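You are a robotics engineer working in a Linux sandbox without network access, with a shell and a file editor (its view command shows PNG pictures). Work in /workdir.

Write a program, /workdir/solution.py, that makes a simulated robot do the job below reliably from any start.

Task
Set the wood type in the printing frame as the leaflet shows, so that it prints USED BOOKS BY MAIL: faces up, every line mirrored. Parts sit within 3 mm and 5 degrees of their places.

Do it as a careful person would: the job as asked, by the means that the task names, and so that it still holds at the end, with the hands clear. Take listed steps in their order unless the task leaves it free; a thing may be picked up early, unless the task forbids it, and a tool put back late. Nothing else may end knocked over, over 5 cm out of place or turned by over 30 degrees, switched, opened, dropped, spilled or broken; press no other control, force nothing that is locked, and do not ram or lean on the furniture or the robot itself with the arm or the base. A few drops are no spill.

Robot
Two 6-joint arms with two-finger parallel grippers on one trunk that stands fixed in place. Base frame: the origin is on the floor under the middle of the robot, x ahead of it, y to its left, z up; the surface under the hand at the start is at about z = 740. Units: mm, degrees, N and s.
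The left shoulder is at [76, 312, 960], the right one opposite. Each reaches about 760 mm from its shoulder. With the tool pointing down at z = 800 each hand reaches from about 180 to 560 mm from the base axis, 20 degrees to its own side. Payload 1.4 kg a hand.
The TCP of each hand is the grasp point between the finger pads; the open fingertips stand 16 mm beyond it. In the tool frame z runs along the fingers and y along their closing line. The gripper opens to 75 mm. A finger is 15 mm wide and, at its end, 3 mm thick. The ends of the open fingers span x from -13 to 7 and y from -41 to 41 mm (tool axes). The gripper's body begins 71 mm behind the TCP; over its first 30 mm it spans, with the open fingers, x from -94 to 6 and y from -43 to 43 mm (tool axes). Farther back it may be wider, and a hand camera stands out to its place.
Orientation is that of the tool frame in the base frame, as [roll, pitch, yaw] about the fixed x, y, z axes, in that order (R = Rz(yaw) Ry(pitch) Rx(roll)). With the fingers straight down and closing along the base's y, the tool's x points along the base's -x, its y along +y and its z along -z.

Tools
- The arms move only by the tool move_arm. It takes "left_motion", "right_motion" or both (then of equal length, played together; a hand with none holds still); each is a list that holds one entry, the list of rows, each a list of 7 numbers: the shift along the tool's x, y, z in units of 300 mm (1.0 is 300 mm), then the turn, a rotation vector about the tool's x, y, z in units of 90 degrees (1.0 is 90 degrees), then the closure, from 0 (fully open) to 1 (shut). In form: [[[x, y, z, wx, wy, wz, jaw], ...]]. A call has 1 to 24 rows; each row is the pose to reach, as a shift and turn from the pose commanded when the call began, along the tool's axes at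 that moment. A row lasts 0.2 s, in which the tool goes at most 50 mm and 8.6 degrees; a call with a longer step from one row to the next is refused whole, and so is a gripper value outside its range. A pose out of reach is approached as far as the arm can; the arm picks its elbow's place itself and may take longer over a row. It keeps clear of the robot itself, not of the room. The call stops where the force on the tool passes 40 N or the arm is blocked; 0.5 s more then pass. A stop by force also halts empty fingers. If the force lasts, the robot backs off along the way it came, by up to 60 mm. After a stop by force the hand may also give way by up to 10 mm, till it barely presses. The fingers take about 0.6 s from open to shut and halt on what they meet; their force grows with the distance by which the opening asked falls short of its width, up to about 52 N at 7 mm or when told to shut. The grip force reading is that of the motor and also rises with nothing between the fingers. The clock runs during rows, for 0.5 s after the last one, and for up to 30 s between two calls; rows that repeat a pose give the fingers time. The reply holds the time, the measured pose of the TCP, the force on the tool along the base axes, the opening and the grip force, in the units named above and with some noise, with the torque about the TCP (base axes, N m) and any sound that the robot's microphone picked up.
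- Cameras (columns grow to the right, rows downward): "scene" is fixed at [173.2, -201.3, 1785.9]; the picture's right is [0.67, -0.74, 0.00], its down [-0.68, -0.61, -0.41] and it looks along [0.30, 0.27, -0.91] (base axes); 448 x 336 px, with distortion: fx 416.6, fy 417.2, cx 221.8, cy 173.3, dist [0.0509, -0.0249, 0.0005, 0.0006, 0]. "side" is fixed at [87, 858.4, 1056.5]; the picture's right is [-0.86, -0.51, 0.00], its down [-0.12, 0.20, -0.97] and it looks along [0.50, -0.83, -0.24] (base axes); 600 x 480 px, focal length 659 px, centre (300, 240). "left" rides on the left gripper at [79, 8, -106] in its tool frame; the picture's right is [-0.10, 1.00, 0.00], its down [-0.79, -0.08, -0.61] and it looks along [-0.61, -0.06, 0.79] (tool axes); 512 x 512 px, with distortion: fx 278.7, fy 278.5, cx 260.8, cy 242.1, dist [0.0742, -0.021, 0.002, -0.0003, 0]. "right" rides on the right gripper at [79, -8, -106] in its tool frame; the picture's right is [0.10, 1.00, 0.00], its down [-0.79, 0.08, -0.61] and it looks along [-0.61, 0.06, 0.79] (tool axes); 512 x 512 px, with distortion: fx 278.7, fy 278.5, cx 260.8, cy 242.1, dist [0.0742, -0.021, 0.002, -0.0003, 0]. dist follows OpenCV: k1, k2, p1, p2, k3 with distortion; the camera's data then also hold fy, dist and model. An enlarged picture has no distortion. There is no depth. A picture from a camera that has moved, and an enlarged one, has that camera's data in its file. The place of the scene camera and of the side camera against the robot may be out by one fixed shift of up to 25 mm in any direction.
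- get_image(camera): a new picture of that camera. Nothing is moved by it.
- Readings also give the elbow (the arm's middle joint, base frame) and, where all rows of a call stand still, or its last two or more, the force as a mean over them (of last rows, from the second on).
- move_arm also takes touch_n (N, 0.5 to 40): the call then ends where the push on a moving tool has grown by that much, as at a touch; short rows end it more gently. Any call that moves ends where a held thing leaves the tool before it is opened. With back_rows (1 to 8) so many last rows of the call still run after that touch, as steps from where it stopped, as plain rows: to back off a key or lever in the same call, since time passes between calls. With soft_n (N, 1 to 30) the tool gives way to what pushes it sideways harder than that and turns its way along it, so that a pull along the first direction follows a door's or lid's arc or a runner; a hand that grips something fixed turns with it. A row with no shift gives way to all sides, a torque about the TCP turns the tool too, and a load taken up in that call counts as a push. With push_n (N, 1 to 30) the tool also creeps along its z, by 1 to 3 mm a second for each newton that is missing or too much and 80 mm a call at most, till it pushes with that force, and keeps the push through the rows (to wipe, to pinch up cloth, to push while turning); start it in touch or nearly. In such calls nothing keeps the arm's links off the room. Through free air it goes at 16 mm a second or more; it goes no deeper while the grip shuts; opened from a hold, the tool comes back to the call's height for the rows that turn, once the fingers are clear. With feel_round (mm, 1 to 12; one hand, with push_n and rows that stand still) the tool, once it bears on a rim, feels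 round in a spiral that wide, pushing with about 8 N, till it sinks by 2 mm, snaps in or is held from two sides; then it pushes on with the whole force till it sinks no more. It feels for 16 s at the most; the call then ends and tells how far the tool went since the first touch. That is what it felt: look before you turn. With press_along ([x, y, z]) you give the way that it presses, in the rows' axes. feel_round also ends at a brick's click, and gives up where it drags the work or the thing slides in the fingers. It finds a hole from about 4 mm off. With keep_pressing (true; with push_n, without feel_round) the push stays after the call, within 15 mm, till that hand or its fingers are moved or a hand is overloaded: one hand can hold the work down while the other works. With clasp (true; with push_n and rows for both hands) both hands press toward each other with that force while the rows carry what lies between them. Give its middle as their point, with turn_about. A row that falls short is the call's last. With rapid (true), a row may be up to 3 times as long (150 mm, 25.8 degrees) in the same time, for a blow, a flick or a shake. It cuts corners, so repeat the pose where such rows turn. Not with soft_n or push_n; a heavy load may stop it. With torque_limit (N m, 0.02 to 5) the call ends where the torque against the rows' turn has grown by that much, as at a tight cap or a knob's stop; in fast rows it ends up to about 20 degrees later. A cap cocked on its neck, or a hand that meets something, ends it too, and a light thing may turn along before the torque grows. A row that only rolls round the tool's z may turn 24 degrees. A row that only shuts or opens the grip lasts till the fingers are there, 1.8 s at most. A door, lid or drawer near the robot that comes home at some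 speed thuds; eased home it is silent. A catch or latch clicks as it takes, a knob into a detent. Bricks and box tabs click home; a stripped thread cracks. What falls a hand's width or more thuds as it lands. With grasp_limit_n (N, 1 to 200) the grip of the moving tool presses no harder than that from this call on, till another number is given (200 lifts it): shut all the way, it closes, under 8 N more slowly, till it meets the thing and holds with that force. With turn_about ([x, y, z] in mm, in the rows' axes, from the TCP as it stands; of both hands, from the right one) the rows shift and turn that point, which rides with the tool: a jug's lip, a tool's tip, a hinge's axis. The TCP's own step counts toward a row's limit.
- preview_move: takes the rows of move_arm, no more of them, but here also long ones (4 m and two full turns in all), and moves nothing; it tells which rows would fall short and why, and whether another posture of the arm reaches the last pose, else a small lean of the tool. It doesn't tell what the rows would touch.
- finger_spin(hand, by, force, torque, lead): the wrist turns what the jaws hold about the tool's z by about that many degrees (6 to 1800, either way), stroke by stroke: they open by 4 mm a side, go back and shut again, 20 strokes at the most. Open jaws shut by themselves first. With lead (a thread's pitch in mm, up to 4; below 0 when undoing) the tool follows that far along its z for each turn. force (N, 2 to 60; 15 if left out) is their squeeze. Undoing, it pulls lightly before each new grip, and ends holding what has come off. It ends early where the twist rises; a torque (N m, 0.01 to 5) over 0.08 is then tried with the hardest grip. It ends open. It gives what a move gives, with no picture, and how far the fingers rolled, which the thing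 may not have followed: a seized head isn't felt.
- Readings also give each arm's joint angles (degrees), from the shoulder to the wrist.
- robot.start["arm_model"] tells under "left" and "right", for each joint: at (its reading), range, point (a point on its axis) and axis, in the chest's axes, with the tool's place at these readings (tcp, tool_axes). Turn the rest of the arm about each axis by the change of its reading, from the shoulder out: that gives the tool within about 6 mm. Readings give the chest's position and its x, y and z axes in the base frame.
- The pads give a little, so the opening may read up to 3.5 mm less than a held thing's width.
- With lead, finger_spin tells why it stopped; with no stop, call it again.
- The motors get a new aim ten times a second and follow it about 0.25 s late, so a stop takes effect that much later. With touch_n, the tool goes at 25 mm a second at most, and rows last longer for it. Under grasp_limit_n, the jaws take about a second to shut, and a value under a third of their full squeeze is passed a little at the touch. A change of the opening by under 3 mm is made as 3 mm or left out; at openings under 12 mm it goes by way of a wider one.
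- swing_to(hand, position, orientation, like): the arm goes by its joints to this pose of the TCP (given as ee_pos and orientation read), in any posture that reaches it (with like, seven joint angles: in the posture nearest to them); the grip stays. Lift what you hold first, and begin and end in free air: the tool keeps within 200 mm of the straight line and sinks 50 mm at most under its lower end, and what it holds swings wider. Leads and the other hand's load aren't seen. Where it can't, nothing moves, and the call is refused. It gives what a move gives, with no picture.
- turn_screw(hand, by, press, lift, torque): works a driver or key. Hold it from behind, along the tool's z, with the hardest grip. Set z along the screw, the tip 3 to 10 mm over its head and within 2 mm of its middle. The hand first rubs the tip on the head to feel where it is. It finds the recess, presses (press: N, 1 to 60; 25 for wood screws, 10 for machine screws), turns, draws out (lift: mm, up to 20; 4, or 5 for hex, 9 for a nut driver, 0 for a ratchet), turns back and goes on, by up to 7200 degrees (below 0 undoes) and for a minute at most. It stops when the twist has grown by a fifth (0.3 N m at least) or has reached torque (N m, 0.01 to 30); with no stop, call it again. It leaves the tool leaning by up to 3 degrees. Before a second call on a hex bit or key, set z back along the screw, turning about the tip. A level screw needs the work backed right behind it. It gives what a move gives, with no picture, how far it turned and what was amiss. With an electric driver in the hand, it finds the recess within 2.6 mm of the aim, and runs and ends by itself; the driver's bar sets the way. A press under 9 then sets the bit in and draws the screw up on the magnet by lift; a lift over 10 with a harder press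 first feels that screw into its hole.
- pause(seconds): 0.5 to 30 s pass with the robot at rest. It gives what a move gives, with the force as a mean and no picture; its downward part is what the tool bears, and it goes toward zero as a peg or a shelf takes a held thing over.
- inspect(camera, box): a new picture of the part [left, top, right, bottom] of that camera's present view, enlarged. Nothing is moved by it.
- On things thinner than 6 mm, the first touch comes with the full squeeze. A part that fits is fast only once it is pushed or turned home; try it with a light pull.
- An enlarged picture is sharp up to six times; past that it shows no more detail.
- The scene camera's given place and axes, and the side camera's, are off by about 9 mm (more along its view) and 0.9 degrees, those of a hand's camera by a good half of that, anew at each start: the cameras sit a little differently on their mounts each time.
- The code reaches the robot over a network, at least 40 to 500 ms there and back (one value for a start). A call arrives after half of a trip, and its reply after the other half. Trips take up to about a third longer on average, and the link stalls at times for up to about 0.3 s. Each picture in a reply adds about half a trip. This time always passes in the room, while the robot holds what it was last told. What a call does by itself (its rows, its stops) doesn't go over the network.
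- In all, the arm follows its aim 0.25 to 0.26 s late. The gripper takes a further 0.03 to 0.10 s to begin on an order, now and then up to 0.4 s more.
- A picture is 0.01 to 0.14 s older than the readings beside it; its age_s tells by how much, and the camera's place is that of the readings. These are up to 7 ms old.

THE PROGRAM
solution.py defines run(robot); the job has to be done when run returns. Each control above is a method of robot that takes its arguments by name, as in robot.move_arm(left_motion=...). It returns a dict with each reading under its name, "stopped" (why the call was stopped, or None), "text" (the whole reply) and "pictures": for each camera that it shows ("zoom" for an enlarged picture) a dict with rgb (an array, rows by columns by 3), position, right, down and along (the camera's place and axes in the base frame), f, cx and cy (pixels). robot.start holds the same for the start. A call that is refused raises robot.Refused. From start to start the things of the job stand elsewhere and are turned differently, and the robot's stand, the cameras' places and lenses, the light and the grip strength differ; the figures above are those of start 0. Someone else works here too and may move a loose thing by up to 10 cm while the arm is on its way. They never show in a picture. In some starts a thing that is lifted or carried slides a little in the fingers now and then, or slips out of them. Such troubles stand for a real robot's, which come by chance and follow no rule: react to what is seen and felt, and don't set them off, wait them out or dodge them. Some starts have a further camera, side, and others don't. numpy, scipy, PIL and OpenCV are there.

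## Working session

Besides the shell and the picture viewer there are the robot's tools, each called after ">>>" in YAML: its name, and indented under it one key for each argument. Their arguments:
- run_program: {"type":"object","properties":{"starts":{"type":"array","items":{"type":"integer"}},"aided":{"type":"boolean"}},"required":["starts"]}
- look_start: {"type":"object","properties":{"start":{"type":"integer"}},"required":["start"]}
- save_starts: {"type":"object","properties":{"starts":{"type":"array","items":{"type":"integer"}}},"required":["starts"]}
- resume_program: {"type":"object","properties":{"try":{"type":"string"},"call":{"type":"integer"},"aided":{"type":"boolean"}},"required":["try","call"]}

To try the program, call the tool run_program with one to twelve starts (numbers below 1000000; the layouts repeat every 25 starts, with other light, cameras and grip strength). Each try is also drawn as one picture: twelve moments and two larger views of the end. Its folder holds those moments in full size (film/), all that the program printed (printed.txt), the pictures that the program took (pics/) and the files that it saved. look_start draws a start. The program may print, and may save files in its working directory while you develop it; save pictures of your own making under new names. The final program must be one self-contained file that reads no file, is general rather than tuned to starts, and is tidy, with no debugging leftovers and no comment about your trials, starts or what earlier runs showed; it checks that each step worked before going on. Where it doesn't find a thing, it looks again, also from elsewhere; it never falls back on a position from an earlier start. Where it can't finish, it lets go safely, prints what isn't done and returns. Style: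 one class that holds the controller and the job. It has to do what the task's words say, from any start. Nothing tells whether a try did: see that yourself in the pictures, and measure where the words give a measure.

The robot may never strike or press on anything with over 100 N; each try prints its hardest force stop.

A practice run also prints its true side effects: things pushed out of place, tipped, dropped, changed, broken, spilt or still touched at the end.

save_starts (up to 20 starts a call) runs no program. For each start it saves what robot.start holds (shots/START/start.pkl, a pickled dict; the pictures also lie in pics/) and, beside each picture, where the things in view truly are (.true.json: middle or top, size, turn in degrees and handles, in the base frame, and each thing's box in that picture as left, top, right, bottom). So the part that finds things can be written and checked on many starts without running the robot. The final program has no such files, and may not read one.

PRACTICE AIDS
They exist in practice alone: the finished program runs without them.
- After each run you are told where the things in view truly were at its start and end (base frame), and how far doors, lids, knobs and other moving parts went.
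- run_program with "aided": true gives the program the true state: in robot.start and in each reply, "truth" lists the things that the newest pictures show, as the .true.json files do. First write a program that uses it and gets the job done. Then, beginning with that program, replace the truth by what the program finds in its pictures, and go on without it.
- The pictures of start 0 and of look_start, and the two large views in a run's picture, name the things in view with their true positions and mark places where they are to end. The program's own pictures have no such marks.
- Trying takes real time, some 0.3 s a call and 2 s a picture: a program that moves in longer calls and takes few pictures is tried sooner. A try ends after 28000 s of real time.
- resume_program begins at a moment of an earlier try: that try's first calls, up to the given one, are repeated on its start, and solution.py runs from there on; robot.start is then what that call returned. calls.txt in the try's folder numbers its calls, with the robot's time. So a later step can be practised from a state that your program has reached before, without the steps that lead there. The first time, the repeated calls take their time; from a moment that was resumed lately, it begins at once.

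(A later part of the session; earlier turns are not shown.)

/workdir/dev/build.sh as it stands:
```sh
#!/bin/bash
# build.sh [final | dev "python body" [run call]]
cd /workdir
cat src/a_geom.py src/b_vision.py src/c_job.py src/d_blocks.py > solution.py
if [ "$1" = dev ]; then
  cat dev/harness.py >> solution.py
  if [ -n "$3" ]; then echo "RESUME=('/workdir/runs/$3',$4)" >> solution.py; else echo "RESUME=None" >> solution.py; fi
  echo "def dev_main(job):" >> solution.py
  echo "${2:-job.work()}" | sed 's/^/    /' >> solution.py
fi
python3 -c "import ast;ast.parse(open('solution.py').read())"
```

```bash
cd /workdir; sed -n 1,330p src/d_blocks.py
```

```text
    # ------------------------------------------------------------ finding the blocks

    def obstacles(self, but=None):
        return [self.frame, *without(self.loose, but)]

    def known_blocks(self):
        return self.loose + [NS(shape=slot.shape, T=self.frame.T @ slot.seat) for slot in self.slots if slot.seat is not None]

    def missing(self):
        """The shapes of the blocks that are neither set nor known to lie anywhere."""
        wanted = [slot.shape for slot in self.slots if slot.seat is None]
        for block in self.loose:
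            wanted = without(wanted, block.shape)
        return wanted

    def on_frame(self, point, margin):
        return (np.abs(apply(inv(self.frame.T), point)[:2]) < np.array([97, 91]) + margin).all()

    def unknown_wood(self, view, centre, half):
        for known in self.known_blocks():
            blank_block(view, known)
        return sorted((point for point in wood_patches(view, centre, half)
                       if point[0] > BEAM_FRONT - 30 and not self.on_frame(point, 0)
                       and min(norm((point - arm.chain.points[0])[:2]) for arm in self.arms.values()) < 680),
                      key=lambda point: point[0] + abs(point[1]) / 3)

    def admit(self, block):
        """Add a block to the loose ones, unless one is known at its place."""
        if not block.shape.glyph and block.T[2, 2] < 0:
            block.T = block.T @ pose(about("x", 180), [0, 0, BODY_H])
        if block.shape.letter in SYMMETRIC and block.T[0, 1] < 0:
            block.T = block.T @ pose(about("z", 180))
        if all(norm(middle(block) - middle(known)) > 12 for known in self.known_blocks()):
            self.loose.append(block)

    def identify(self, view, point, least, blank):
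        """Note the block that stands face up at point, if it is one of those missing and fits at least that well."""
        options = [(shape, about("z", yaw)) for shape in distinct(self.missing()) for yaw in range(0, 360, 9)
                   if shape.glyph or blank]
        found = options and recognise(view, point + [0, 0, 2], 20, options, self.obstacles())
        if found and found.score > least and in_full_view(view, found):
            self.admit(found)

    def scan(self, name, centre, half, least, blank):
        """Identify the blocks that a camera shows within half of centre. Gives the places of the wood that is left.

        Any block that has tipped over looks much like the blank, which is therefore only sought if blank is true.
        """
        patches = self.unknown_wood(self.look(name, centre, half), centre, half) if self.missing() else []
        while patches and self.missing():
            group = [point for point in patches if norm(point - patches[0]) < 118]
            aim = (np.min(group, 0) + np.max(group, 0)) / 2
            view = self.look(name, aim + [0, 0, BODY_H], 95)
            tried = []
            for _ in range(14):
                fresh = [point for point in self.unknown_wood(view, aim, 95) if norm(point - aim) < 80
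                         and all(norm(point - other) > 8 for other in tried)]
                if not fresh:
                    break
                tried.append(fresh[0])
                self.identify(view, fresh[0], least, blank)
            patches = [point for point in patches[1:] if norm(point - aim) > 65]
        return self.unknown_wood(self.look(name, centre, half), centre, half) if self.missing() else []

    def side_views(self, arm, centre):
        """Up to four poses from which the hand's camera sees centre from different sides."""
        options = [(T, (apply(T, arm.eye[:3, 3]) - centre) / 230) for T in self.viewpoints(arm, centre, (230,), (30, 12))]
        options = [(T, way) for T, way in options if way[2] > .72]
        chosen = set(most_unlike(np.array([way for _, way in options]), 4)) if options else ()
        return sorted((options[k][0] for k in chosen), key=lambda T: inverse(arm.chain, T)[5])

    def examine(self, point):
        """Look at a place from several sides, and note the missing block that lies there, however it leans."""
        centre = np.r_[point[:2], self.table + 26]
        arm = self.arms["left" if centre[1] > 0 else "right"]
        postures = self.side_views(arm, centre)
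        if len(postures) < 2 or abs(centre[1]) > CLUTTER_Y:
            return
        self.grip(arm, 75)
        views = []
        for T in postures:
            self.travel(arm, T, 100)
            view = self.look(arm.name, centre, 75)
            for block in self.loose:
                blank_block(view, block)
            view.bodies = [fit(view, self.frame.shape, self.frame.T, [4, 4, 3, .5, .5, 1], 6)]
            views.append(view)
        found = recognise_leaning(views, centre, 25, distinct(self.missing()))
        if found:
            self.admit(found)

    def rummage(self, points, examined):
        """Examine places that are not accounted for, as long as a block is missing."""
        for point in points:
            if self.missing() and all(norm((point - other)[:2]) > 22 for other in examined + list(map(middle, self.loose))):
                examined.append(point)
                self.examine(point)

    def still_there(self, block):
        found = fit(self.look("scene", middle(block), 60), block.shape, block.T, [5, 5, 3, 1, 1, 5], 4, self.obstacles(block))
        return found.score > .65 and norm(middle(found) - middle(block)) < 10

    def survey(self):
        """Find all loose blocks: where they lay, from above, on the frame, with the hands, then less strictly."""
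        table_middle, untouched, examined = np.array([430, 0, self.table]), not self.homes, []
        self.park()
        self.find_spots(self.look("scene", table_middle, 420))
        self.loose = [block for block in self.loose if self.still_there(block)]
        left_over = self.scan("scene", table_middle, 600, .78, untouched)
        if self.missing() and not untouched:
            view = self.look("scene", self.frame.T[:3, 3], 160)
            for block in self.loose:
                blank_block(view, block)
            odd = odd_points(view, fit(view, self.frame.shape, self.frame.T, [4, 4, 3, 1, 1, 1], 5))
            self.rummage(left_over + odd, examined)
        for arm, (x, y) in product(self.arms.values(), ((330, 60), (560, 80), (590, 290), (560, 450), (330, 300))):
            centre = np.array([x, y * arm.side, self.table])
            if self.missing() and self.face(arm, centre, (330, 270)):
                left_over += self.scan(arm.name, centre, 190, .72, untouched)
        self.rummage(left_over, examined)
        self.park()
        self.scan("scene", table_middle, 600, .6, True)
        self.homes = self.homes or [middle(block) for block in self.loose]

    def find_spots(self, view):
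        """List places to put a block down, with how uneven the table looks there."""
        self.spots = []
        for x, y in product(range(230, 520, 47), range(-282, 283, 47)):
            place = np.array([x, y, self.table])
            image, valid = rectify(view, place, 38, 3)
            colours = chroma(cv2.blur(image, (3, 3))).reshape(-1, 2)
            self.spots.append(NS(place=place, doubt=12 * colours.std(0).sum() + 3 * (not valid.all())))

    def sight(self, arm, block):
        """Measure anew where a loose block lies. False if it is turned otherwise than was thought."""
        foot = np.r_[middle(block)[:2], apply(block.T, block.shape.corners)[:, 2].min()]
        view, others = self.look(arm.name, middle(block), 60), self.obstacles(block)
        best = fit(view, block.shape, block.T, [4, 4, 3, 3, 3, 3], 4, others)
        for end in (0,) if block.shape.letter in SYMMETRIC or tilt_of(block.T) > 60 else (0, 180):
            options = [(block.shape, about("z", turn) @ block.T[:3, :3] @ about("z", end)) for turn in (-8, 0, 8)]
            found = recognise(view, foot, 18, options, others)
            if found and found.score > best.score + (.04 if end else -.04):
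                best = found
        if best.score < .6:
            self.loose = without(self.loose, block)
            raise RuntimeError(f"the {block.shape.name} block is no longer where it lay")
        turned, block.T = norm(offset(block.T, best.T)[3:]), best.T
        if tilt_of(block.T) < 4:
            block.T = pose(about("z", yaw_of(block.T)), block.T[:3, 3])
        return turned < 15

    # ------------------------------------------------------------ planning

    def grip_key(self, shape, arm, hold):
        return shape.name, arm.name, *np.round(hold[1, :3])

    def grips(self, block, deepest):
        """The ways in which a hand can take a block, with its fingertips at most deepest under its top."""
        size = np.array([block.shape.width, block.shape.depth, BODY_H])
        others, ways = self.obstacles(block), []
        for axis, sign, tilt in product(range(3), (1, -1), (0, 10, -10, 20, -20, 28, -28, 36)):
            y = sign * block.T[:3, axis]
            if abs(y[2]) > .6:
                continue
            x = np.cross(y, [0, 0, 1]) / norm(y[:2])
            width = TYPE_H if axis == 2 and block.shape.glyph else size[axis]
            base = pose(np.c_[x, y, np.cross(x, y)], apply(block.T, [0, 0, (width if axis == 2 else BODY_H) / 2]))
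            up = base[:3, 2] @ block.T[:3, :3]
            top = (size / 2 / np.maximum(np.abs(up), 1e-6)).min()
            peak = apply(inv(base) @ block.T, np.sign(up) * size / 2 + [0, 0, BODY_H / 2]) * (np.abs(up).max() < .97)
            spots = [(0, top)] + [(peak[0] / 2, (top + peak[2]) / 2)] * bool(peak.any())
            for (along, height), bite, slack in product(spots, (min(deepest, 2 * top - 5), 9, 6.5), (8, 5, 3)):
                T = base @ pinch_pose(downward(0, tilt), [along, 0], height - bite)
                if not self.clash(T, width + 2 * slack, others):
                    hold = inv(T) @ block.T
                    for arm in self.arms.values():
                        cost = abs(tilt) / 8 + (8 - slack) / 3 + (bite < 9) + 2 * bool(along) + 5 * abs(y[2])
                        cost += 2 * self.strain(arm, T, shift(0, 0, HOVER) @ T) + self.bad_grips[self.grip_key(block.shape, arm, hold)]
                        ways.append(NS(arm=arm, hold=hold, width=width, slack=slack, cost=cost,
                                       direct=axis == 1 and abs(tilt) <= 20 and tilt_of(block.T) < 14))
                    break
        return sorted((way for way in ways if way.cost < np.inf), key=lambda way: way.cost)

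    def hooked(self, slot, side, x, inside, z, tilt):
        """A block's pose in the frame: tilted toward one long wall of its row, its low edge inside of it and at z."""
        edge = slot.y + side * ((slot.shape.depth + PLAY) / 2 - inside)
        return shift(x, edge, z) @ pose(about("x", -side * tilt)) @ shift(0, -side * slot.shape.depth / 2, 0)

    def slot_strain(self, arm, hold, slot, side):
        seats = (self.hooked(slot, side, slot.x, 0, z, tilt) for z, tilt in ((FLOOR, 0), (RIM, HOOK_TILT), (TRANSIT, HOOK_TILT)))
        return self.strain(arm, *(self.frame.T @ T @ inv(hold) for T in seats))

    def slot_cost(self, arm, hold, slot):
        return 3 * min(self.slot_strain(arm, hold, slot, side) for side in (-1, 1))

    def slot_grips(self, slot):
        """The best grips with which a hand can set a block into slot."""
        ways = []
        for arm, yaw, tilt in product(self.arms.values(), (0, 180), (0, 10, -10, 20, -20)):
            hold = inv(pinch_pose(downward(yaw, tilt), [0, 0], BODY_H - BITE))
            cost = abs(tilt) / 8 + self.slot_cost(arm, hold, slot) + self.bad_grips[self.grip_key(slot.shape, arm, hold)]
            ways.append(NS(arm=arm, hold=hold, cost=cost))
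        return sorted((way for way in ways if way.cost < np.inf), key=lambda way: way.cost)[:6]

    def resting_poses(self, block, hold):
        """Poses of a held block on the free spots of the table, as upright as the hand's tilt allows."""
        tilt = min(range(-28, 37), key=lambda tilt: tilt_of(pose(downward(0, tilt)) @ hold) + abs(tilt) / 50)
        askew = tilt_of(pose(downward(0, tilt)) @ hold)
        points = np.vstack([apply(hold, block.shape.corners), finger_points(0, 1)])
        others = [middle(b) for b in self.loose if b is not block]
        for spot in self.spots:
            if not self.on_frame(spot.place, 52) and all(norm(spot.place - other) > 75 for other in others):
                cost = spot.doubt + askew / 3 + 6 * any(norm(spot.place - home) < 105 for home in self.homes)
                cost += 2 * sum(norm(spot.place - bad) < 60 for bad in self.bad_spots)
                for yaw in range(0, 360, 30):
                    R = downward(yaw, tilt)
                    place = spot.place - np.r_[(R @ hold[:3, 3])[:2], (points @ R.T)[:, 2].min()]
                    yield NS(T=pose(R, place) @ hold, cost=cost)

    def best_rest(self, block, way, slot):
        """Where to put a block down that is held this way, so that it can best be taken up for slot."""
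        onward = self.slot_grips(slot) if slot else []
        best = NS(T=None, cost=np.inf)
        rests = list(self.resting_poses(block, way.hold))
        for rest in rests:
            rest.cost += (norm(rest.T[:2, 3] - block.T[:2, 3]) + norm(rest.T[:2, 3] - self.frame.T[:2, 3])) / 400
        for rest in sorted(rests, key=lambda rest: rest.cost):
            if rest.cost > best.cost:
                break
            hand = rest.T @ inv(way.hold)
            rest.cost += 2 * self.strain(way.arm, hand, shift(0, 0, HOVER) @ hand)
            if rest.cost < best.cost and onward and tilt_of(rest.T) < 30:
                hands = [self.on_table(rest.T) @ inv(then.hold) for then in onward]
                rest.cost += min(12, *(then.cost + 2 * self.strain(then.arm, T, shift(0, 0, HOVER) @ T) + .3 * (then.arm is not way.arm)
                                       for then, T in zip(onward, hands)))
            best = min(best, rest, key=lambda option: option.cost)
        return best

    def plan(self, block, slot):
        """The grip for a block's next move, and where it is put down if it cannot go straight into slot."""
        best = NS(cost=np.inf, way=None, rest=None)
        for way in self.grips(block, BITE) if slot else ():
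            cost = way.cost + self.slot_cost(way.arm, way.hold, slot) if way.direct else np.inf
            if cost < best.cost:
                best = NS(cost=cost, way=way, rest=None)
        for way in self.grips(block, BITE + 4) if best.cost > 3 else ():
            if way.cost + 3 < best.cost:
                rest = self.best_rest(block, way, slot)
                if way.cost + 3 + rest.cost < best.cost:
                    best = NS(cost=way.cost + 3 + rest.cost, way=way, rest=rest.T)
        return best

    # ------------------------------------------------------------ handling the blocks

    def lower(self, arm, goal):
        """Sink to goal, unless something is in the way."""
        self.drive(arm, [goal @ shift(0, 0, -14), goal], 12, free=False)
        if self.hand(arm)[2, 3] - goal[2, 3] > 5:
            raise RuntimeError(f"something is under the {arm.name} hand")

    def rise(self, arm):
        self.drive(arm, [self.lifted(arm, shift(0, 0, 3) @ self.hand(arm))], 14)

    def holding(self, arm):
        return arm.block is not None and abs(arm.opening + 1 - arm.width) < 3.5

    def release(self, arm, slack):
        self.grip(arm, arm.width + 2 * slack)
        arm.block = None
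        self.rise(arm)

    def measure_hold(self, arm, view, others):
        """Measure how the block sits between the fingers; it may have slid or swung. False if it does not show."""
        if not self.holding(arm):
            raise RuntimeError(f"the {arm.block.shape.name} block has slipped from the fingers")
        across = np.abs(arm.hold[1, :3]) > .7
        sigma = np.r_[np.where(across, 1.5, 4), np.where(across, 6, 1.5)]
        hand = self.hand(arm)
        guesses = [(hand @ arm.hold, 1)]
        for slide, swing in product((0, 4, -4, 8, 12), (0, 12, -12)):
            swung = shift(0, 0, 12) @ pose(about("y", swing)) @ shift(0, 0, -12)
            guesses.append((shift(0, 0, -slide) @ hand @ swung @ arm.hold, 3.5))
        best = best_fit(view, arm.block.shape, guesses, sigma, others, held=True)
        if best.score > .55:
            arm.hold, arm.block.T = inv(hand) @ best.T, best.T
        return best.score > .55

    def pick(self, block, way):
        """Take a block up. False if the close look calls for another plan."""
        arm = way.arm
        self.grip(arm, way.width + 2 * way.slack)
        self.travel(arm, shift(0, 0, HOVER) @ block.T @ inv(way.hold), 3)
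        for _ in range(5):
            if not self.sight(arm, block):
                return False
            goal = block.T @ inv(way.hold)
            miss = offset(shift(0, 0, HOVER) @ goal, self.hand(arm))
            if norm(miss[:2]) < 1 + way.slack / 5 and abs(miss[2]) < 6 and norm(miss[3:]) < 2.5:
                break
            self.move(arm, [shift(0, 0, HOVER) @ goal], 1.2)
        if self.clash(goal, way.width + 2 * way.slack, self.obstacles(block)) > 4:
            return False
        self.lower(arm, goal)
        self.move(arm, [goal], 1.5, 12)
        self.grip(arm, 0, GRIP_N)
        arm.block, arm.width, arm.hold = block, way.width, way.hold
        self.loose = without(self.loose, block)
        if not self.holding(arm):
            raise RuntimeError(f"the fingers missed the {block.shape.name} block")
        self.rise(arm)
        return True

    def put_down(self, arm, target):
        """Put the held block on the table at target."""
        block, planned = arm.block, arm.hold
        self.travel(arm, shift(0, 0, HOVER) @ target @ inv(planned), 3)
        self.measure_hold(arm, self.look(arm.name, apply(self.hand(arm), [0, 0, 15]), 50), [])
        goal = target @ inv(arm.hold)
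        if tilt_of(target) > 4 or not self.reaches(arm, goal):
            goal = target @ inv(planned)
        lowest = apply(goal, np.vstack([apply(arm.hold, block.shape.corners), finger_points(arm.width, 1)]))[:, 2].min()
        goal = shift(0, 0, self.table - lowest) @ goal
        for height in (5, 1.5, -1.5):
            self.drive(arm, [shift(0, 0, height) @ goal], 12, free=False)
            if arm.force[2] > 3.5:
                break
        if self.hand(arm)[2, 3] - goal[2, 3] > 11:
            self.bad_spots.append(target[:3, 3])
            raise RuntimeError(f"something is under the {block.shape.name} block")
```

```bash
cd /workdir; sed -n 331,603p src/d_blocks.py; cat dev/harness.py
```

```text
        block.T = self.hand(arm) @ arm.hold
        self.release(arm, 8)
        if tilt_of(block.T) < 15:
            block.T = self.on_table(block.T)
            self.loose.append(block)
        else:
            self.examine(middle(block))

    # ------------------------------------------------------------ setting the type

    def see_row(self, arm, slot):
        """A close picture of a slot, and the frame as it shows there."""
        view = self.look(arm.name, apply(self.frame.T, [slot.x, slot.y, RIM]), 90)
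        held = [NS(shape=arm.block.shape, T=self.hand(arm) @ arm.hold)] if arm.block else []
        starts = [(0, 0, 5), (0, 0, 2), (4, 0, 4), (-4, 0, 4), (0, 4, 4), (0, -4, 4)]
        guesses = [(self.frame.T @ self.frame.drift, 1.5)] + [(self.frame.T @ shift(x, y, 0), reach) for x, y, reach in starts]
        found = best_fit(view, self.frame.shape, guesses, [4, 4, 3, .5, .5, 1], held)
        if found.score < .42 or norm(found.T[:3, 3] - self.frame.T[:3, 3]) > 9:
            raise RuntimeError("the frame is no longer where it stood")
        self.frame.drift = shift(*offset(self.frame.T, found.T)[:3])
        return view, found.T

    def see_held(self, arm, slot):
        """The frame's pose, and the held block's pose in it."""
        view, frame = self.see_row(arm, slot)
        if not self.measure_hold(arm, view, [NS(shape=self.frame.shape, T=frame)]):
            raise RuntimeError(f"the {arm.block.shape.name} block is not seen between the fingers")
        return frame, inv(frame) @ arm.block.T

    def align(self, arm, slot, seat, tolerance):
        """Look and correct till the held block is at seat in the frame. Gives the frame's pose."""
        for _ in range(6):
            frame, block = self.see_held(arm, slot)
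            if (np.abs(offset(seat, block)) < tolerance).all():
                return frame
            goal = frame @ seat @ inv(arm.hold)
            if not self.reaches(arm, goal):
                break
            self.move(arm, [goal], .9, 10)
        raise RuntimeError(f"the {slot.shape.name} block cannot be brought over its slot")

    def room(self, slot):
        """From where to where along the row there is room for a slot's block."""
        before = [s.seat[0, 3] + s.shape.width / 2 for s in slot.row[:slot.index] if s.seat is not None]
        after = [s.seat[0, 3] - s.shape.width / 2 for s in slot.row[slot.index + 1:] if s.seat is not None]
        return max([-HALF_ROW, *before]), min([HALF_ROW, *after])

    def insert(self, arm, slot):
        """Hook the block's low edge behind a long wall, swing it level, sink it and slide it up to its neighbour."""
        start, end = self.room(slot)
        clear, pushed = start + 3.5 + slot.shape.width / 2, slot.x - 4.5
        x = pushed if end - clear - slot.shape.width / 2 < 3 else clear
        if x == pushed and slot.index == 0:
            x = clear = (start + end) / 2
        sides = sorted((-1, 1), key=lambda side: self.slot_strain(arm, arm.hold, slot, side))
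        sides = [side for side in sides if self.slot_strain(arm, arm.hold, slot, side) < np.inf]
        for side in (sides * 4)[:4]:
            high, low = (self.hooked(slot, side, clear, 3, z, HOOK_TILT) for z in (TRANSIT - 2, RIM + 3))
            self.travel(arm, self.frame.T @ high @ inv(arm.hold), 2)
            frame = self.align(arm, slot, high, [2.5, 4, 4, 3, 3, 3])
            self.move(arm, [frame @ low @ inv(arm.hold)], .9, 10)
            frame = self.align(arm, slot, low, [1.5, 1.2, 1.2, 1.5, 1.2, .7])
            bite = apply(inv(arm.hold), finger_points(arm.width, 1))[:, 2].min()
            depth = max(FLOOR + .5, RIM - bite)
            if depth > RIM - 6:
                raise RuntimeError(f"the {slot.shape.name} block sits too deep between the fingers")
            steps = [(3, RIM + 3, HOOK_TILT), (3, RIM - 2.5, HOOK_TILT), (-4, RIM - 2.5, HOOK_TILT), (-4, RIM - 4, 0), (-3, depth, 0)]
            path = [frame @ self.hooked(slot, side, x, *step) @ inv(arm.hold) for step in steps for _ in range(2)]
            slot.tried, slot.presses = True, 0
            self.drive(arm, path, 5, free=False)
            frame, block = self.see_held(arm, slot)
            if apply(block, slot.shape.corners[::2])[:, 2].max() < RIM - 3:
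                self.drive(arm, [frame @ shift(pushed, slot.y, depth) @ inv(arm.hold)] * 2, 4, free=False)
                self.release(arm, 4.5)
                return self.confirm_seat(arm, slot)
            self.rise(arm)
        raise RuntimeError(f"the {slot.shape.name} block does not go into its slot")

    def press(self, slot):
        """Press a block that stands proud home with the fingertips."""
        ways = self.slot_grips(slot)
        if not ways:
            raise RuntimeError(f"the {slot.shape.name} block is out of reach")
        arm, touch = ways[0].arm, slot.seat @ shift(0, 0, BITE + TYPE_H - BODY_H) @ inv(ways[0].hold)
        slot.presses += 1
        self.grip(arm, slot.shape.depth - 14)
        self.travel(arm, shift(0, 0, 24) @ self.frame.T @ touch, 3)
        touch = self.see_row(arm, slot)[1] @ touch
        self.move(arm, [shift(0, 0, 12) @ touch], 1.5, 12)
        for depth in range(4, 29, 6):
            self.drive(arm, [shift(0, 0, -depth) @ touch], 8, free=False)
            if arm.force[2] > PRESS_N:
                break
        self.drive(arm, [shift(0, 0, 3) @ touch], 10, free=False)
        self.grip(arm, slot.shape.depth + 9)
        self.rise(arm)
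        self.confirm_seat(arm, slot)

    def seat_miss(self, view, frame, slot, least=.6):
        """How far (mm, degrees) a slot's block is off its place, or None if it is not seen in its slot."""
        others = [NS(shape=forme_shape(self.bare_frame, without(self.slots, slot)), T=frame)]
        place = frame @ shift(slot.x, slot.y, FLOOR)
        spare = self.room(slot)[1] - slot.x - slot.shape.width / 2
        guesses = [(place @ shift(gap, 0, rise), 2.5) for rise in (0, 4) for gap in (.5, 4, 7.5) if gap < max(1, spare)]
        found = best_fit(view, slot.shape, guesses, [3, .6, 2, 2, 2, 2], others)
        miss = offset(place, found.T)
        inside = (np.abs(miss - [3.5, 0, 3, 0, 0, 0]) < [5.5, 2, 5.2, 10, 10, 3]).all()
        return miss if inside and found.score > least and face_match(view, found, others) > .5 else None

    def note_seat(self, slot, miss):
        """Note that a slot is empty (None), or by how much its block is off its place."""
        slot.seat, slot.proud = None, False
        if miss is not None:
            gap = max(0, miss[0])
            slot.seat = shift(slot.x + gap, slot.y, FLOOR)
            slot.proud = apply(nudge(np.eye(4), miss), slot.shape.corners[::2])[:, 2].max() > 2 + .4 * slot.presses
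            for earlier in slot.row[:slot.index]:
                if earlier.seat is not None:
                    earlier.seat[0, 3] = min(earlier.seat[0, 3], earlier.x + gap)
        self.frame.shape = forme_shape(self.bare_frame, self.slots)

    def confirm_seat(self, arm, slot):
        self.note_seat(slot, self.seat_miss(*self.see_row(arm, slot), slot))
        if slot.seat is None:
            raise RuntimeError(f"the {slot.shape.name} block is not seen to sit in its slot")

    def look_into(self, slot):
        """Check a slot with the hands' cameras, from one side after another."""
        place, miss = apply(self.frame.T, [slot.x, slot.y, RIM]), None
        for arm in self.nearest_arms(place):
            if miss is None and self.face(arm, place, (220, 260)):
                miss = self.seat_miss(*self.see_row(arm, slot), slot)
        self.note_seat(slot, miss)

    def proofread(self):
        """Check all slots from above, and from close by those that do not look as expected."""
        self.park()
        view = self.look("scene", self.frame.T[:3, 3], 145)
        found = self.spot_frame(view, self.frame.T[:3, 3], 15, [yaw_of(self.frame.T)])
        for slot in self.slots:
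            miss = self.seat_miss(view, found.T, slot, .8) if found else None
            if slot.seat is None:
                expected = miss is None and not slot.tried
            else:
                expected = miss is not None and abs(slot.x + miss[0] - slot.seat[0, 3]) < 2
            if not expected:
                self.look_into(slot)
        self.shaken = False

    def unseat(self, slot):
        """Count a slot's block among the loose ones again, so that it is taken out."""
        self.loose.append(NS(shape=slot.shape, T=self.frame.T @ slot.seat))
        self.note_seat(slot, None)

    # ------------------------------------------------------------ the job

    def due(self):
        return [slot for slot in self.slots if slot.seat is None or slot.proud]

    def strays(self):
        """The loose blocks that lie on the frame or right beside it, the highest first."""
        return sorted((block for block in self.loose if self.on_frame(middle(block), 25)), key=lambda block: -middle(block)[2])

    def advance(self, slot):
        """Make the next move toward filling slot: clear the way, regrip its block, set it or press it home."""
        if slot.proud and slot.presses < 2:
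            return self.press(slot)
        if self.room(slot)[1] - slot.x < slot.shape.width / 2 + 1 or slot.proud:
            self.unseat(next(s for s in slot.row[slot.index:] if s.seat is not None))
        strays = self.strays()
        blocks = strays[:1] or [block for block in self.loose if block.shape is slot.shape]
        if not blocks:
            raise RuntimeError(f"the {slot.shape.name} block is not to be seen")
        moves = [(block, self.plan(block, slot if block.shape is slot.shape and len(strays) < 2 else None)) for block in blocks]
        block, move = min(moves, key=lambda option: option[1].cost)
        for neighbour in without(self.loose, block):
            if move.way is None and norm(middle(neighbour) - middle(block)) < 70:
                move = self.plan(neighbour, None)
                block = neighbour if move.way else block
        if move.way is None:
            self.loose = without(self.loose, block)
            raise RuntimeError(f"the {block.shape.name} block cannot be gripped")
        key = self.grip_key(block.shape, move.way.arm, move.way.hold)
        self.bad_grips[key] += 1
        if self.pick(block, move.way):
            if move.rest is None:
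                self.insert(move.way.arm, slot)
            else:
                self.put_down(move.way.arm, move.rest)
        self.bad_grips[key] -= 1

    def free_hands(self):
        """Lift the hands off the work and put down what they hold."""
        for arm in self.arms.values():
            if self.holding(arm):
                self.rise(arm)
                arm.block.T = self.hand(arm) @ arm.hold
                rest = self.best_rest(arm.block, NS(arm=arm, hold=arm.hold), None)
                if rest.T is None:
                    raise RuntimeError(f"there is no place to put the {arm.block.shape.name} block down")
                self.put_down(arm, rest.T)
            elif not arm.parked:
                arm.block = None
                self.grip(arm, max(arm.opening + 6, 24))
                self.rise(arm)

    def take_stock(self):
        """Get ready, at the start or after a mishap: free the hands, then see how everything stands."""
        self.free_hands()
        for arm in self.arms.values():
            if len(arm.tips) < 2:
                self.see_fingertips(arm)
        self.find_frame()
        if not self.frame_places:
            self.study_frame(6)
        if len(self.frame_places) < 2:
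            self.fetch_frame()
            self.study_frame(4)
        elif not all(self.slot_grips(slot) for slot in self.due()):
            self.fetch_frame()
        for slot in self.due()[:1]:
            if slot.tried:
                self.look_into(slot)
        self.survey()
        if self.missing():
            self.loose = []
            self.proofread()
            self.survey()

    def set_type(self):
        """Fill the slots in their order, put the frame back and check every block from close by."""
        for _ in range(120):
            if self.shaken and not self.strays():
                self.proofread()
            elif self.due():
                self.advance(self.due()[0])
                self.shaken |= not self.due()
            elif self.returns and norm(self.way_home()) > 20:
                self.returns, self.unchecked = self.returns - 1, list(self.slots)
                self.draw_frame(self.way_home())
            elif self.unchecked:
                self.look_into(self.unchecked[0])
                del self.unchecked[0]
            else:
                return self.park()
        raise RuntimeError("the work is not getting on")

    def work(self):
        """Do the job. After a mishap, take stock and go on, unless there are too many without a block being set."""
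        mishaps = Counter()
        while mishaps[len(self.due())] < PATIENCE and sum(mishaps.values()) < MISHAPS:
            try:
                self.take_stock()
                self.set_type()
                print(f"The type is set, and the frame stands {norm(self.way_home()):.0f} mm from where it stood.")
                return
            except (RuntimeError, self.robot.Refused) as mishap:
                print(f"Taking stock again: {mishap}.")
                mishaps[len(self.due())] += 1
                self.shaken = True
        self.give_up()

    def give_up(self):
        try:
            self.free_hands()
            self.park()
        except (RuntimeError, self.robot.Refused) as mishap:
            print(f"The hands are not clear: {mishap}.")
        print("Not set:", ", ".join(slot.shape.name for slot in self.due()))


def run(robot):
    Typesetter(robot).work()


# ======================= development harness =======================
import gzip, pickle, time, os, traceback, functools
np.set_printoptions(precision=1, suppress=True, linewidth=220)
class Proxy:
    def __init__(s, r, n=0):
        s.r = r; s.n = n; s.start = r.start; s.Refused = r.Refused; s.last = r.start; s.clock = 0; s.truth = None
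    def __getattr__(s, k):
        f = getattr(s.r, k)
        def call(**a):
            out = f(**a); s.n += 1
            if out.get('truth'): s.truth = out['truth']
            if 'left_ee_pos' in out: s.last = out; s.clock = out.get('clock', 0)
            if out.get('stopped'): log('   STOP', out['stopped'])
            if 'short by' in out.get('text','') and k=='move_arm': log('   SHORT', [l for l in out['text'].split('\n') if 'short by' in l])
            return out
        return call
P = None; DEPTH = [0]; VIEWS = []; T0 = time.time(); LOG = []
def log(*a):
    LOG.append(f'[{P.n} {P.clock:.0f}s] ' + ' ' * DEPTH[0] + ' '.join(str(x) for x in a))
    with open('log.txt', 'a') as f: f.write(LOG[-1] + '\n')
def short(x):
    if isinstance(x, np.ndarray) and x.shape == (4, 4): return f'<{x[:3,3]} y{yaw_of(x):.1f} t{tilt_of(x):.1f}>' if x[2,2] > -.5 else f'<{x[:3,3]} ty{yaw_of(x@pose(downward(0))):.1f} t{180-tilt_of(x):.1f}>'
    if isinstance(x, NS):
        if hasattr(x, 'chain'): return x.name
        if hasattr(x, 'rgb'): return 'view'
        if hasattr(x, 'letter'): return x.name
        if hasattr(x, 'row'): return f'slot({x.shape.name},{x.x:.0f},{x.y:.0f})'
        return '{' + ' '.join(f'{k}={short(v)}' for k, v in vars(x).items() if k not in ('info', 'rank') and not (k == 'shape' and not hasattr(v, 'letter'))) + '}'
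    if isinstance(x, (list, tuple)): return '[' + ','.join(short(y) for y in x[:4]) + (',..]' if len(x) > 4 else ']')
    if isinstance(x, (float, np.floating)): return f'{x:.2f}'
    return str(x)
def checkpoint(self, name):
    pickle.dump({k: v for k, v in vars(self).items() if k != 'robot'}, f := gzip.open(f'ck_{P.n}.pkl', 'wb', 1)); f.close(); log('CK', name)
def wrap(name, ck=False, after=None):
    if not hasattr(Typesetter, name): return
    f = getattr(Typesetter, name)
    @functools.wraps(f)
    def g(self, *a, **k):
        if ck: checkpoint(self, name)
        at = len(LOG); log(name, *map(short, a)) if not after else None; DEPTH[0] += 1
        try:
            out = f(self, *a, **k)
        except Exception as e:
            log('!!', name, repr(e)); raise
        finally:
            DEPTH[0] -= 1
        if after: after(self, out, *a, **k)
        elif out is not None: log(' ->', short(out))
        return out
    setattr(Typesetter, name, g)
def after_drive(self, out, arm, poses, *a, **k):
    H = self.hand(arm)
    log('drive', arm.name, len(poses), short(poses[-1]), 'miss', H[:3, 3] - poses[-1][:3, 3], turn_of(H @ inv(poses[-1])), 'lead', arm.lead, 'F', P.last[arm.name + '_wrist_force'], 'w', arm.opening)
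def after_look(self, view, name, *a):
    view.n = P.n; view.fits = []; view.gain = self.gains[name]; view.name = name; VIEWS.append(view); flush(); log('look', name, *map(short, a), 'f', round(view.f))
def flush(all=False):
    while len(VIEWS) > (0 if all else 5):
        v = VIEWS.pop(0)
        os.makedirs('v', exist_ok=True)
        d = dict(vars(v)); d['bodies'] = [b.T for b in d.get('bodies', ())]; d['rgb'] = cv2.imencode('.jpg', np.clip(v.rgb / v.gain + .5, 0, 255).astype(np.uint8), [1, 98, cv2.IMWRITE_JPEG_SAMPLING_FACTOR, cv2.IMWRITE_JPEG_SAMPLING_FACTOR_444])[1]; d['free'] = cv2.imencode('.png', v.free.astype(np.uint8))[1]
        pickle.dump(d, open(f'v/{v.n}.pkl', 'wb'))
_fit = fit
def fit(view, shape, T, *a, **k):
    out = _fit(view, shape, T, *a, **k)
    if hasattr(view, 'fits'): view.fits.append((getattr(shape, 'letter', None), getattr(shape, 'depth', None), T, out.T, out.score)); view.last = (a[:2], [(getattr(o.shape, 'letter', None), getattr(o.shape, 'depth', None), o.T) for o in (a[2] if len(a) > 2 else ())])
    return out
def after_cal(self, out):
    log('calibrate', 'table', round(self.table, 1), [short(T) for T in self.frame_places], len(self.sightings))
    for a in self.arms.values(): log('   ', a.name, a.flaws, a.mount)
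wrap('drive', after=after_drive); wrap('look', after=after_look); wrap('calibrate', after=after_cal)
wrap('grip', after=lambda self, out, arm, *a: log('grip', arm.name, a, arm.opening, P.last[arm.name + '_gripper_force']))
for n_ in ('fetch_frame', 'study_frame', 'advance', 'survey', 'proofread', 'insert', 'examine', 'take_stock'): wrap(n_, ck=True)
for n_ in 'see_fingertips find_frame spot_frame align_scene frame_grip draw_frame refind_frame plan pick put_down sight scan release free_hands align look_into press unseat'.split(): wrap(n_)
def after_hold(self, out, arm, view, others): log('hold', offset(pose(np.round(arm.hold[:3, :3])), arm.hold), 'score', round(max(f[4] for f in view.fits if f[0] is not None), 2), len(view.fits))
wrap('measure_hold', after=after_hold)
wrap('still_there', after=lambda self, out, b: log('still', b.shape.name, out, round(VIEWS[-1].fits[-1][4], 2), middle(NS(T=VIEWS[-1].fits[-1][3])) - middle(b)))
wrap('see_row', after=lambda self, out, *a: log('row', offset(self.frame.T, out[1]), round(max(f[4] for f in out[0].fits), 2), len(out[0].fits)))
wrap('see_held', after=lambda self, out, arm, slot: log('held', offset(shift(slot.x, slot.y, FLOOR), out[1])))
def after_seat(self, out, view, frame, slot, *a):
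    f = BEST[0]; log('seat', short(slot), 'None' if out is None else 'ok', offset(frame @ shift(slot.x, slot.y, FLOOR), f.T), round(f.score, 2), 'face', round(FACE[0], 2))
wrap('seat_miss', after=after_seat)
_lean = recognise_leaning
def recognise_leaning(views, *a):
    t = time.process_time(); out = _lean(views, *a); log('leaning', [v.n for v in views], short(a[0]), short(a[2]), '->', short(out), round(time.process_time() - t), 's')
    return out
_best = best_fit; BEST = [0]
def best_fit(*a, **k):
    BEST[0] = _best(*a, **k); return BEST[0]
_face = face_match; FACE = [0]
def face_match(*a):
    FACE[0] = _face(*a); return FACE[0]
_ident = Typesetter.identify
def identify(self, view, point, *a):
    n = len(self.loose); k = len(view.fits); _ident(self, view, point, *a)
    log('identify', point, short(self.loose[-1]) if len(self.loose) > n else None, [(f[0], f[1], round(yaw_of(f[3])), round(float(f[4]), 2)) for f in view.fits[k:]])
Typesetter.identify = identify
def run(robot):
    global P
    P = Proxy(robot, RESUME[1] if RESUME else 0)
    if RESUME:
        job = Typesetter.__new__(Typesetter); vars(job).update(pickle.load((gzip.open if open(fn := f'{RESUME[0]}/ck_{RESUME[1]}.pkl', 'rb').read(1) == b'\x1f' else open)(fn, 'rb'))); job.robot = P; upgrade(job)
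    else:
        job = Typesetter(P)
    try:
        dev_main(job)
    except Exception:
        print(traceback.format_exc()[-900:]); log(traceback.format_exc())
    checkpoint(job, 'end'); flush(True)
    print('set', sum(s.seat is not None for s in job.slots), 'real', round(time.time() - T0), 's; calls', P.n, '; mishaps', sum('!!' in l for l in LOG))

def upgrade(job):
    for a in job.arms.values(): vars(a).setdefault('adrift', False)
    for s in job.slots: vars(s).setdefault('proud', False); vars(s).setdefault('presses', 0); vars(s).setdefault('tried', s.seat is not None)
    vars(job).setdefault('unchecked', list(job.slots))
    for key, shape in job.shapes.items():
        vars(shape).update(vars(block_shape(shape.letter, shape.width, shape.depth)))
    job.bare_frame = frame_shape(); job.frame.shape = forme_shape(job.bare_frame, job.slots); vars(job.frame).setdefault('drift', np.eye(4))
    for k, v in dict(returns=5, shaken=False, homes=[], bad_spots=[], bad_grips=Counter()).items(): vars(job).setdefault(k, v)
    for k, v in vars(Typesetter(job.robot)).items() if 'pictures' in job.robot.start and len(job.robot.start['pictures']) > 2 else ():
        vars(job).setdefault(k, v)

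class Enough(Exception): pass
def stress(job, p=.3, minutes=70, frame_share=.7):
    global MISHAPS, PATIENCE
    MISHAPS, PATIENCE = 60, 12
    rng = np.random.default_rng(int(abs(job.arms['left'].read[0, 3]) * 1000) + int(time.time()) % 1000)
    plain = Typesetter.travel
    def travel(self, arm, goal, tolerance=4):
        if time.time() - T0 > minutes * 60: raise Enough()
        if arm.block and self.holding(arm) and rng.random() < p and P.n - LAST[0] > 5:
            for _ in range(40):
                if rng.random() < frame_share or not self.loose:
                    filled = [s for s in self.slots if s.seat is not None]
                    s = self.slots[rng.integers(min(18, len(filled) + 3))]
                    where = apply(self.frame.T, [s.x + rng.normal() * 18, s.y + rng.normal() * 18, 0])
                else:
                    where = middle(self.loose[rng.integers(len(self.loose))]) + rng.normal(size=3) * 20
                R = about('z', rng.normal() * rng.choice([3, 35])) @ goal[:3, :3]
                T = self.lifted(arm, pose(R, np.r_[where[:2], self.table]))
                if self.reaches(arm, T):
                    plain(self, arm, T, 8)
                    log('DROP', short(arm.block.shape), short(self.hand(arm) @ arm.hold), 'in frame', apply(inv(self.frame.T), self.hand(arm)[:3, 3]))
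                    self.grip(arm, arm.width + 8); self.grip(arm, 0); LAST[0] = P.n
                    raise RuntimeError('dropped ' + arm.block.shape.name)
        return plain(self, arm, goal, tolerance)
    Typesetter.travel = travel
    try: job.work()
    except Enough: print('time is up')
LAST = [0]
```

```bash
cd /workdir; cp -r src tmp/src_029; df -h . | tail -1; du -sh runs; free -g; dev/build.sh dev; tail -5 solution.py
```

```text
/dev/vda        252G   12G   70G  15% /
10G	runs
               total        used        free      shared  buff/cache   available
Mem:               3           0           3           0           0           3
Swap:              0           0           0
    except Enough: print('time is up')
LAST = [0]
RESUME=None
def dev_main(job):
    job.work()
```

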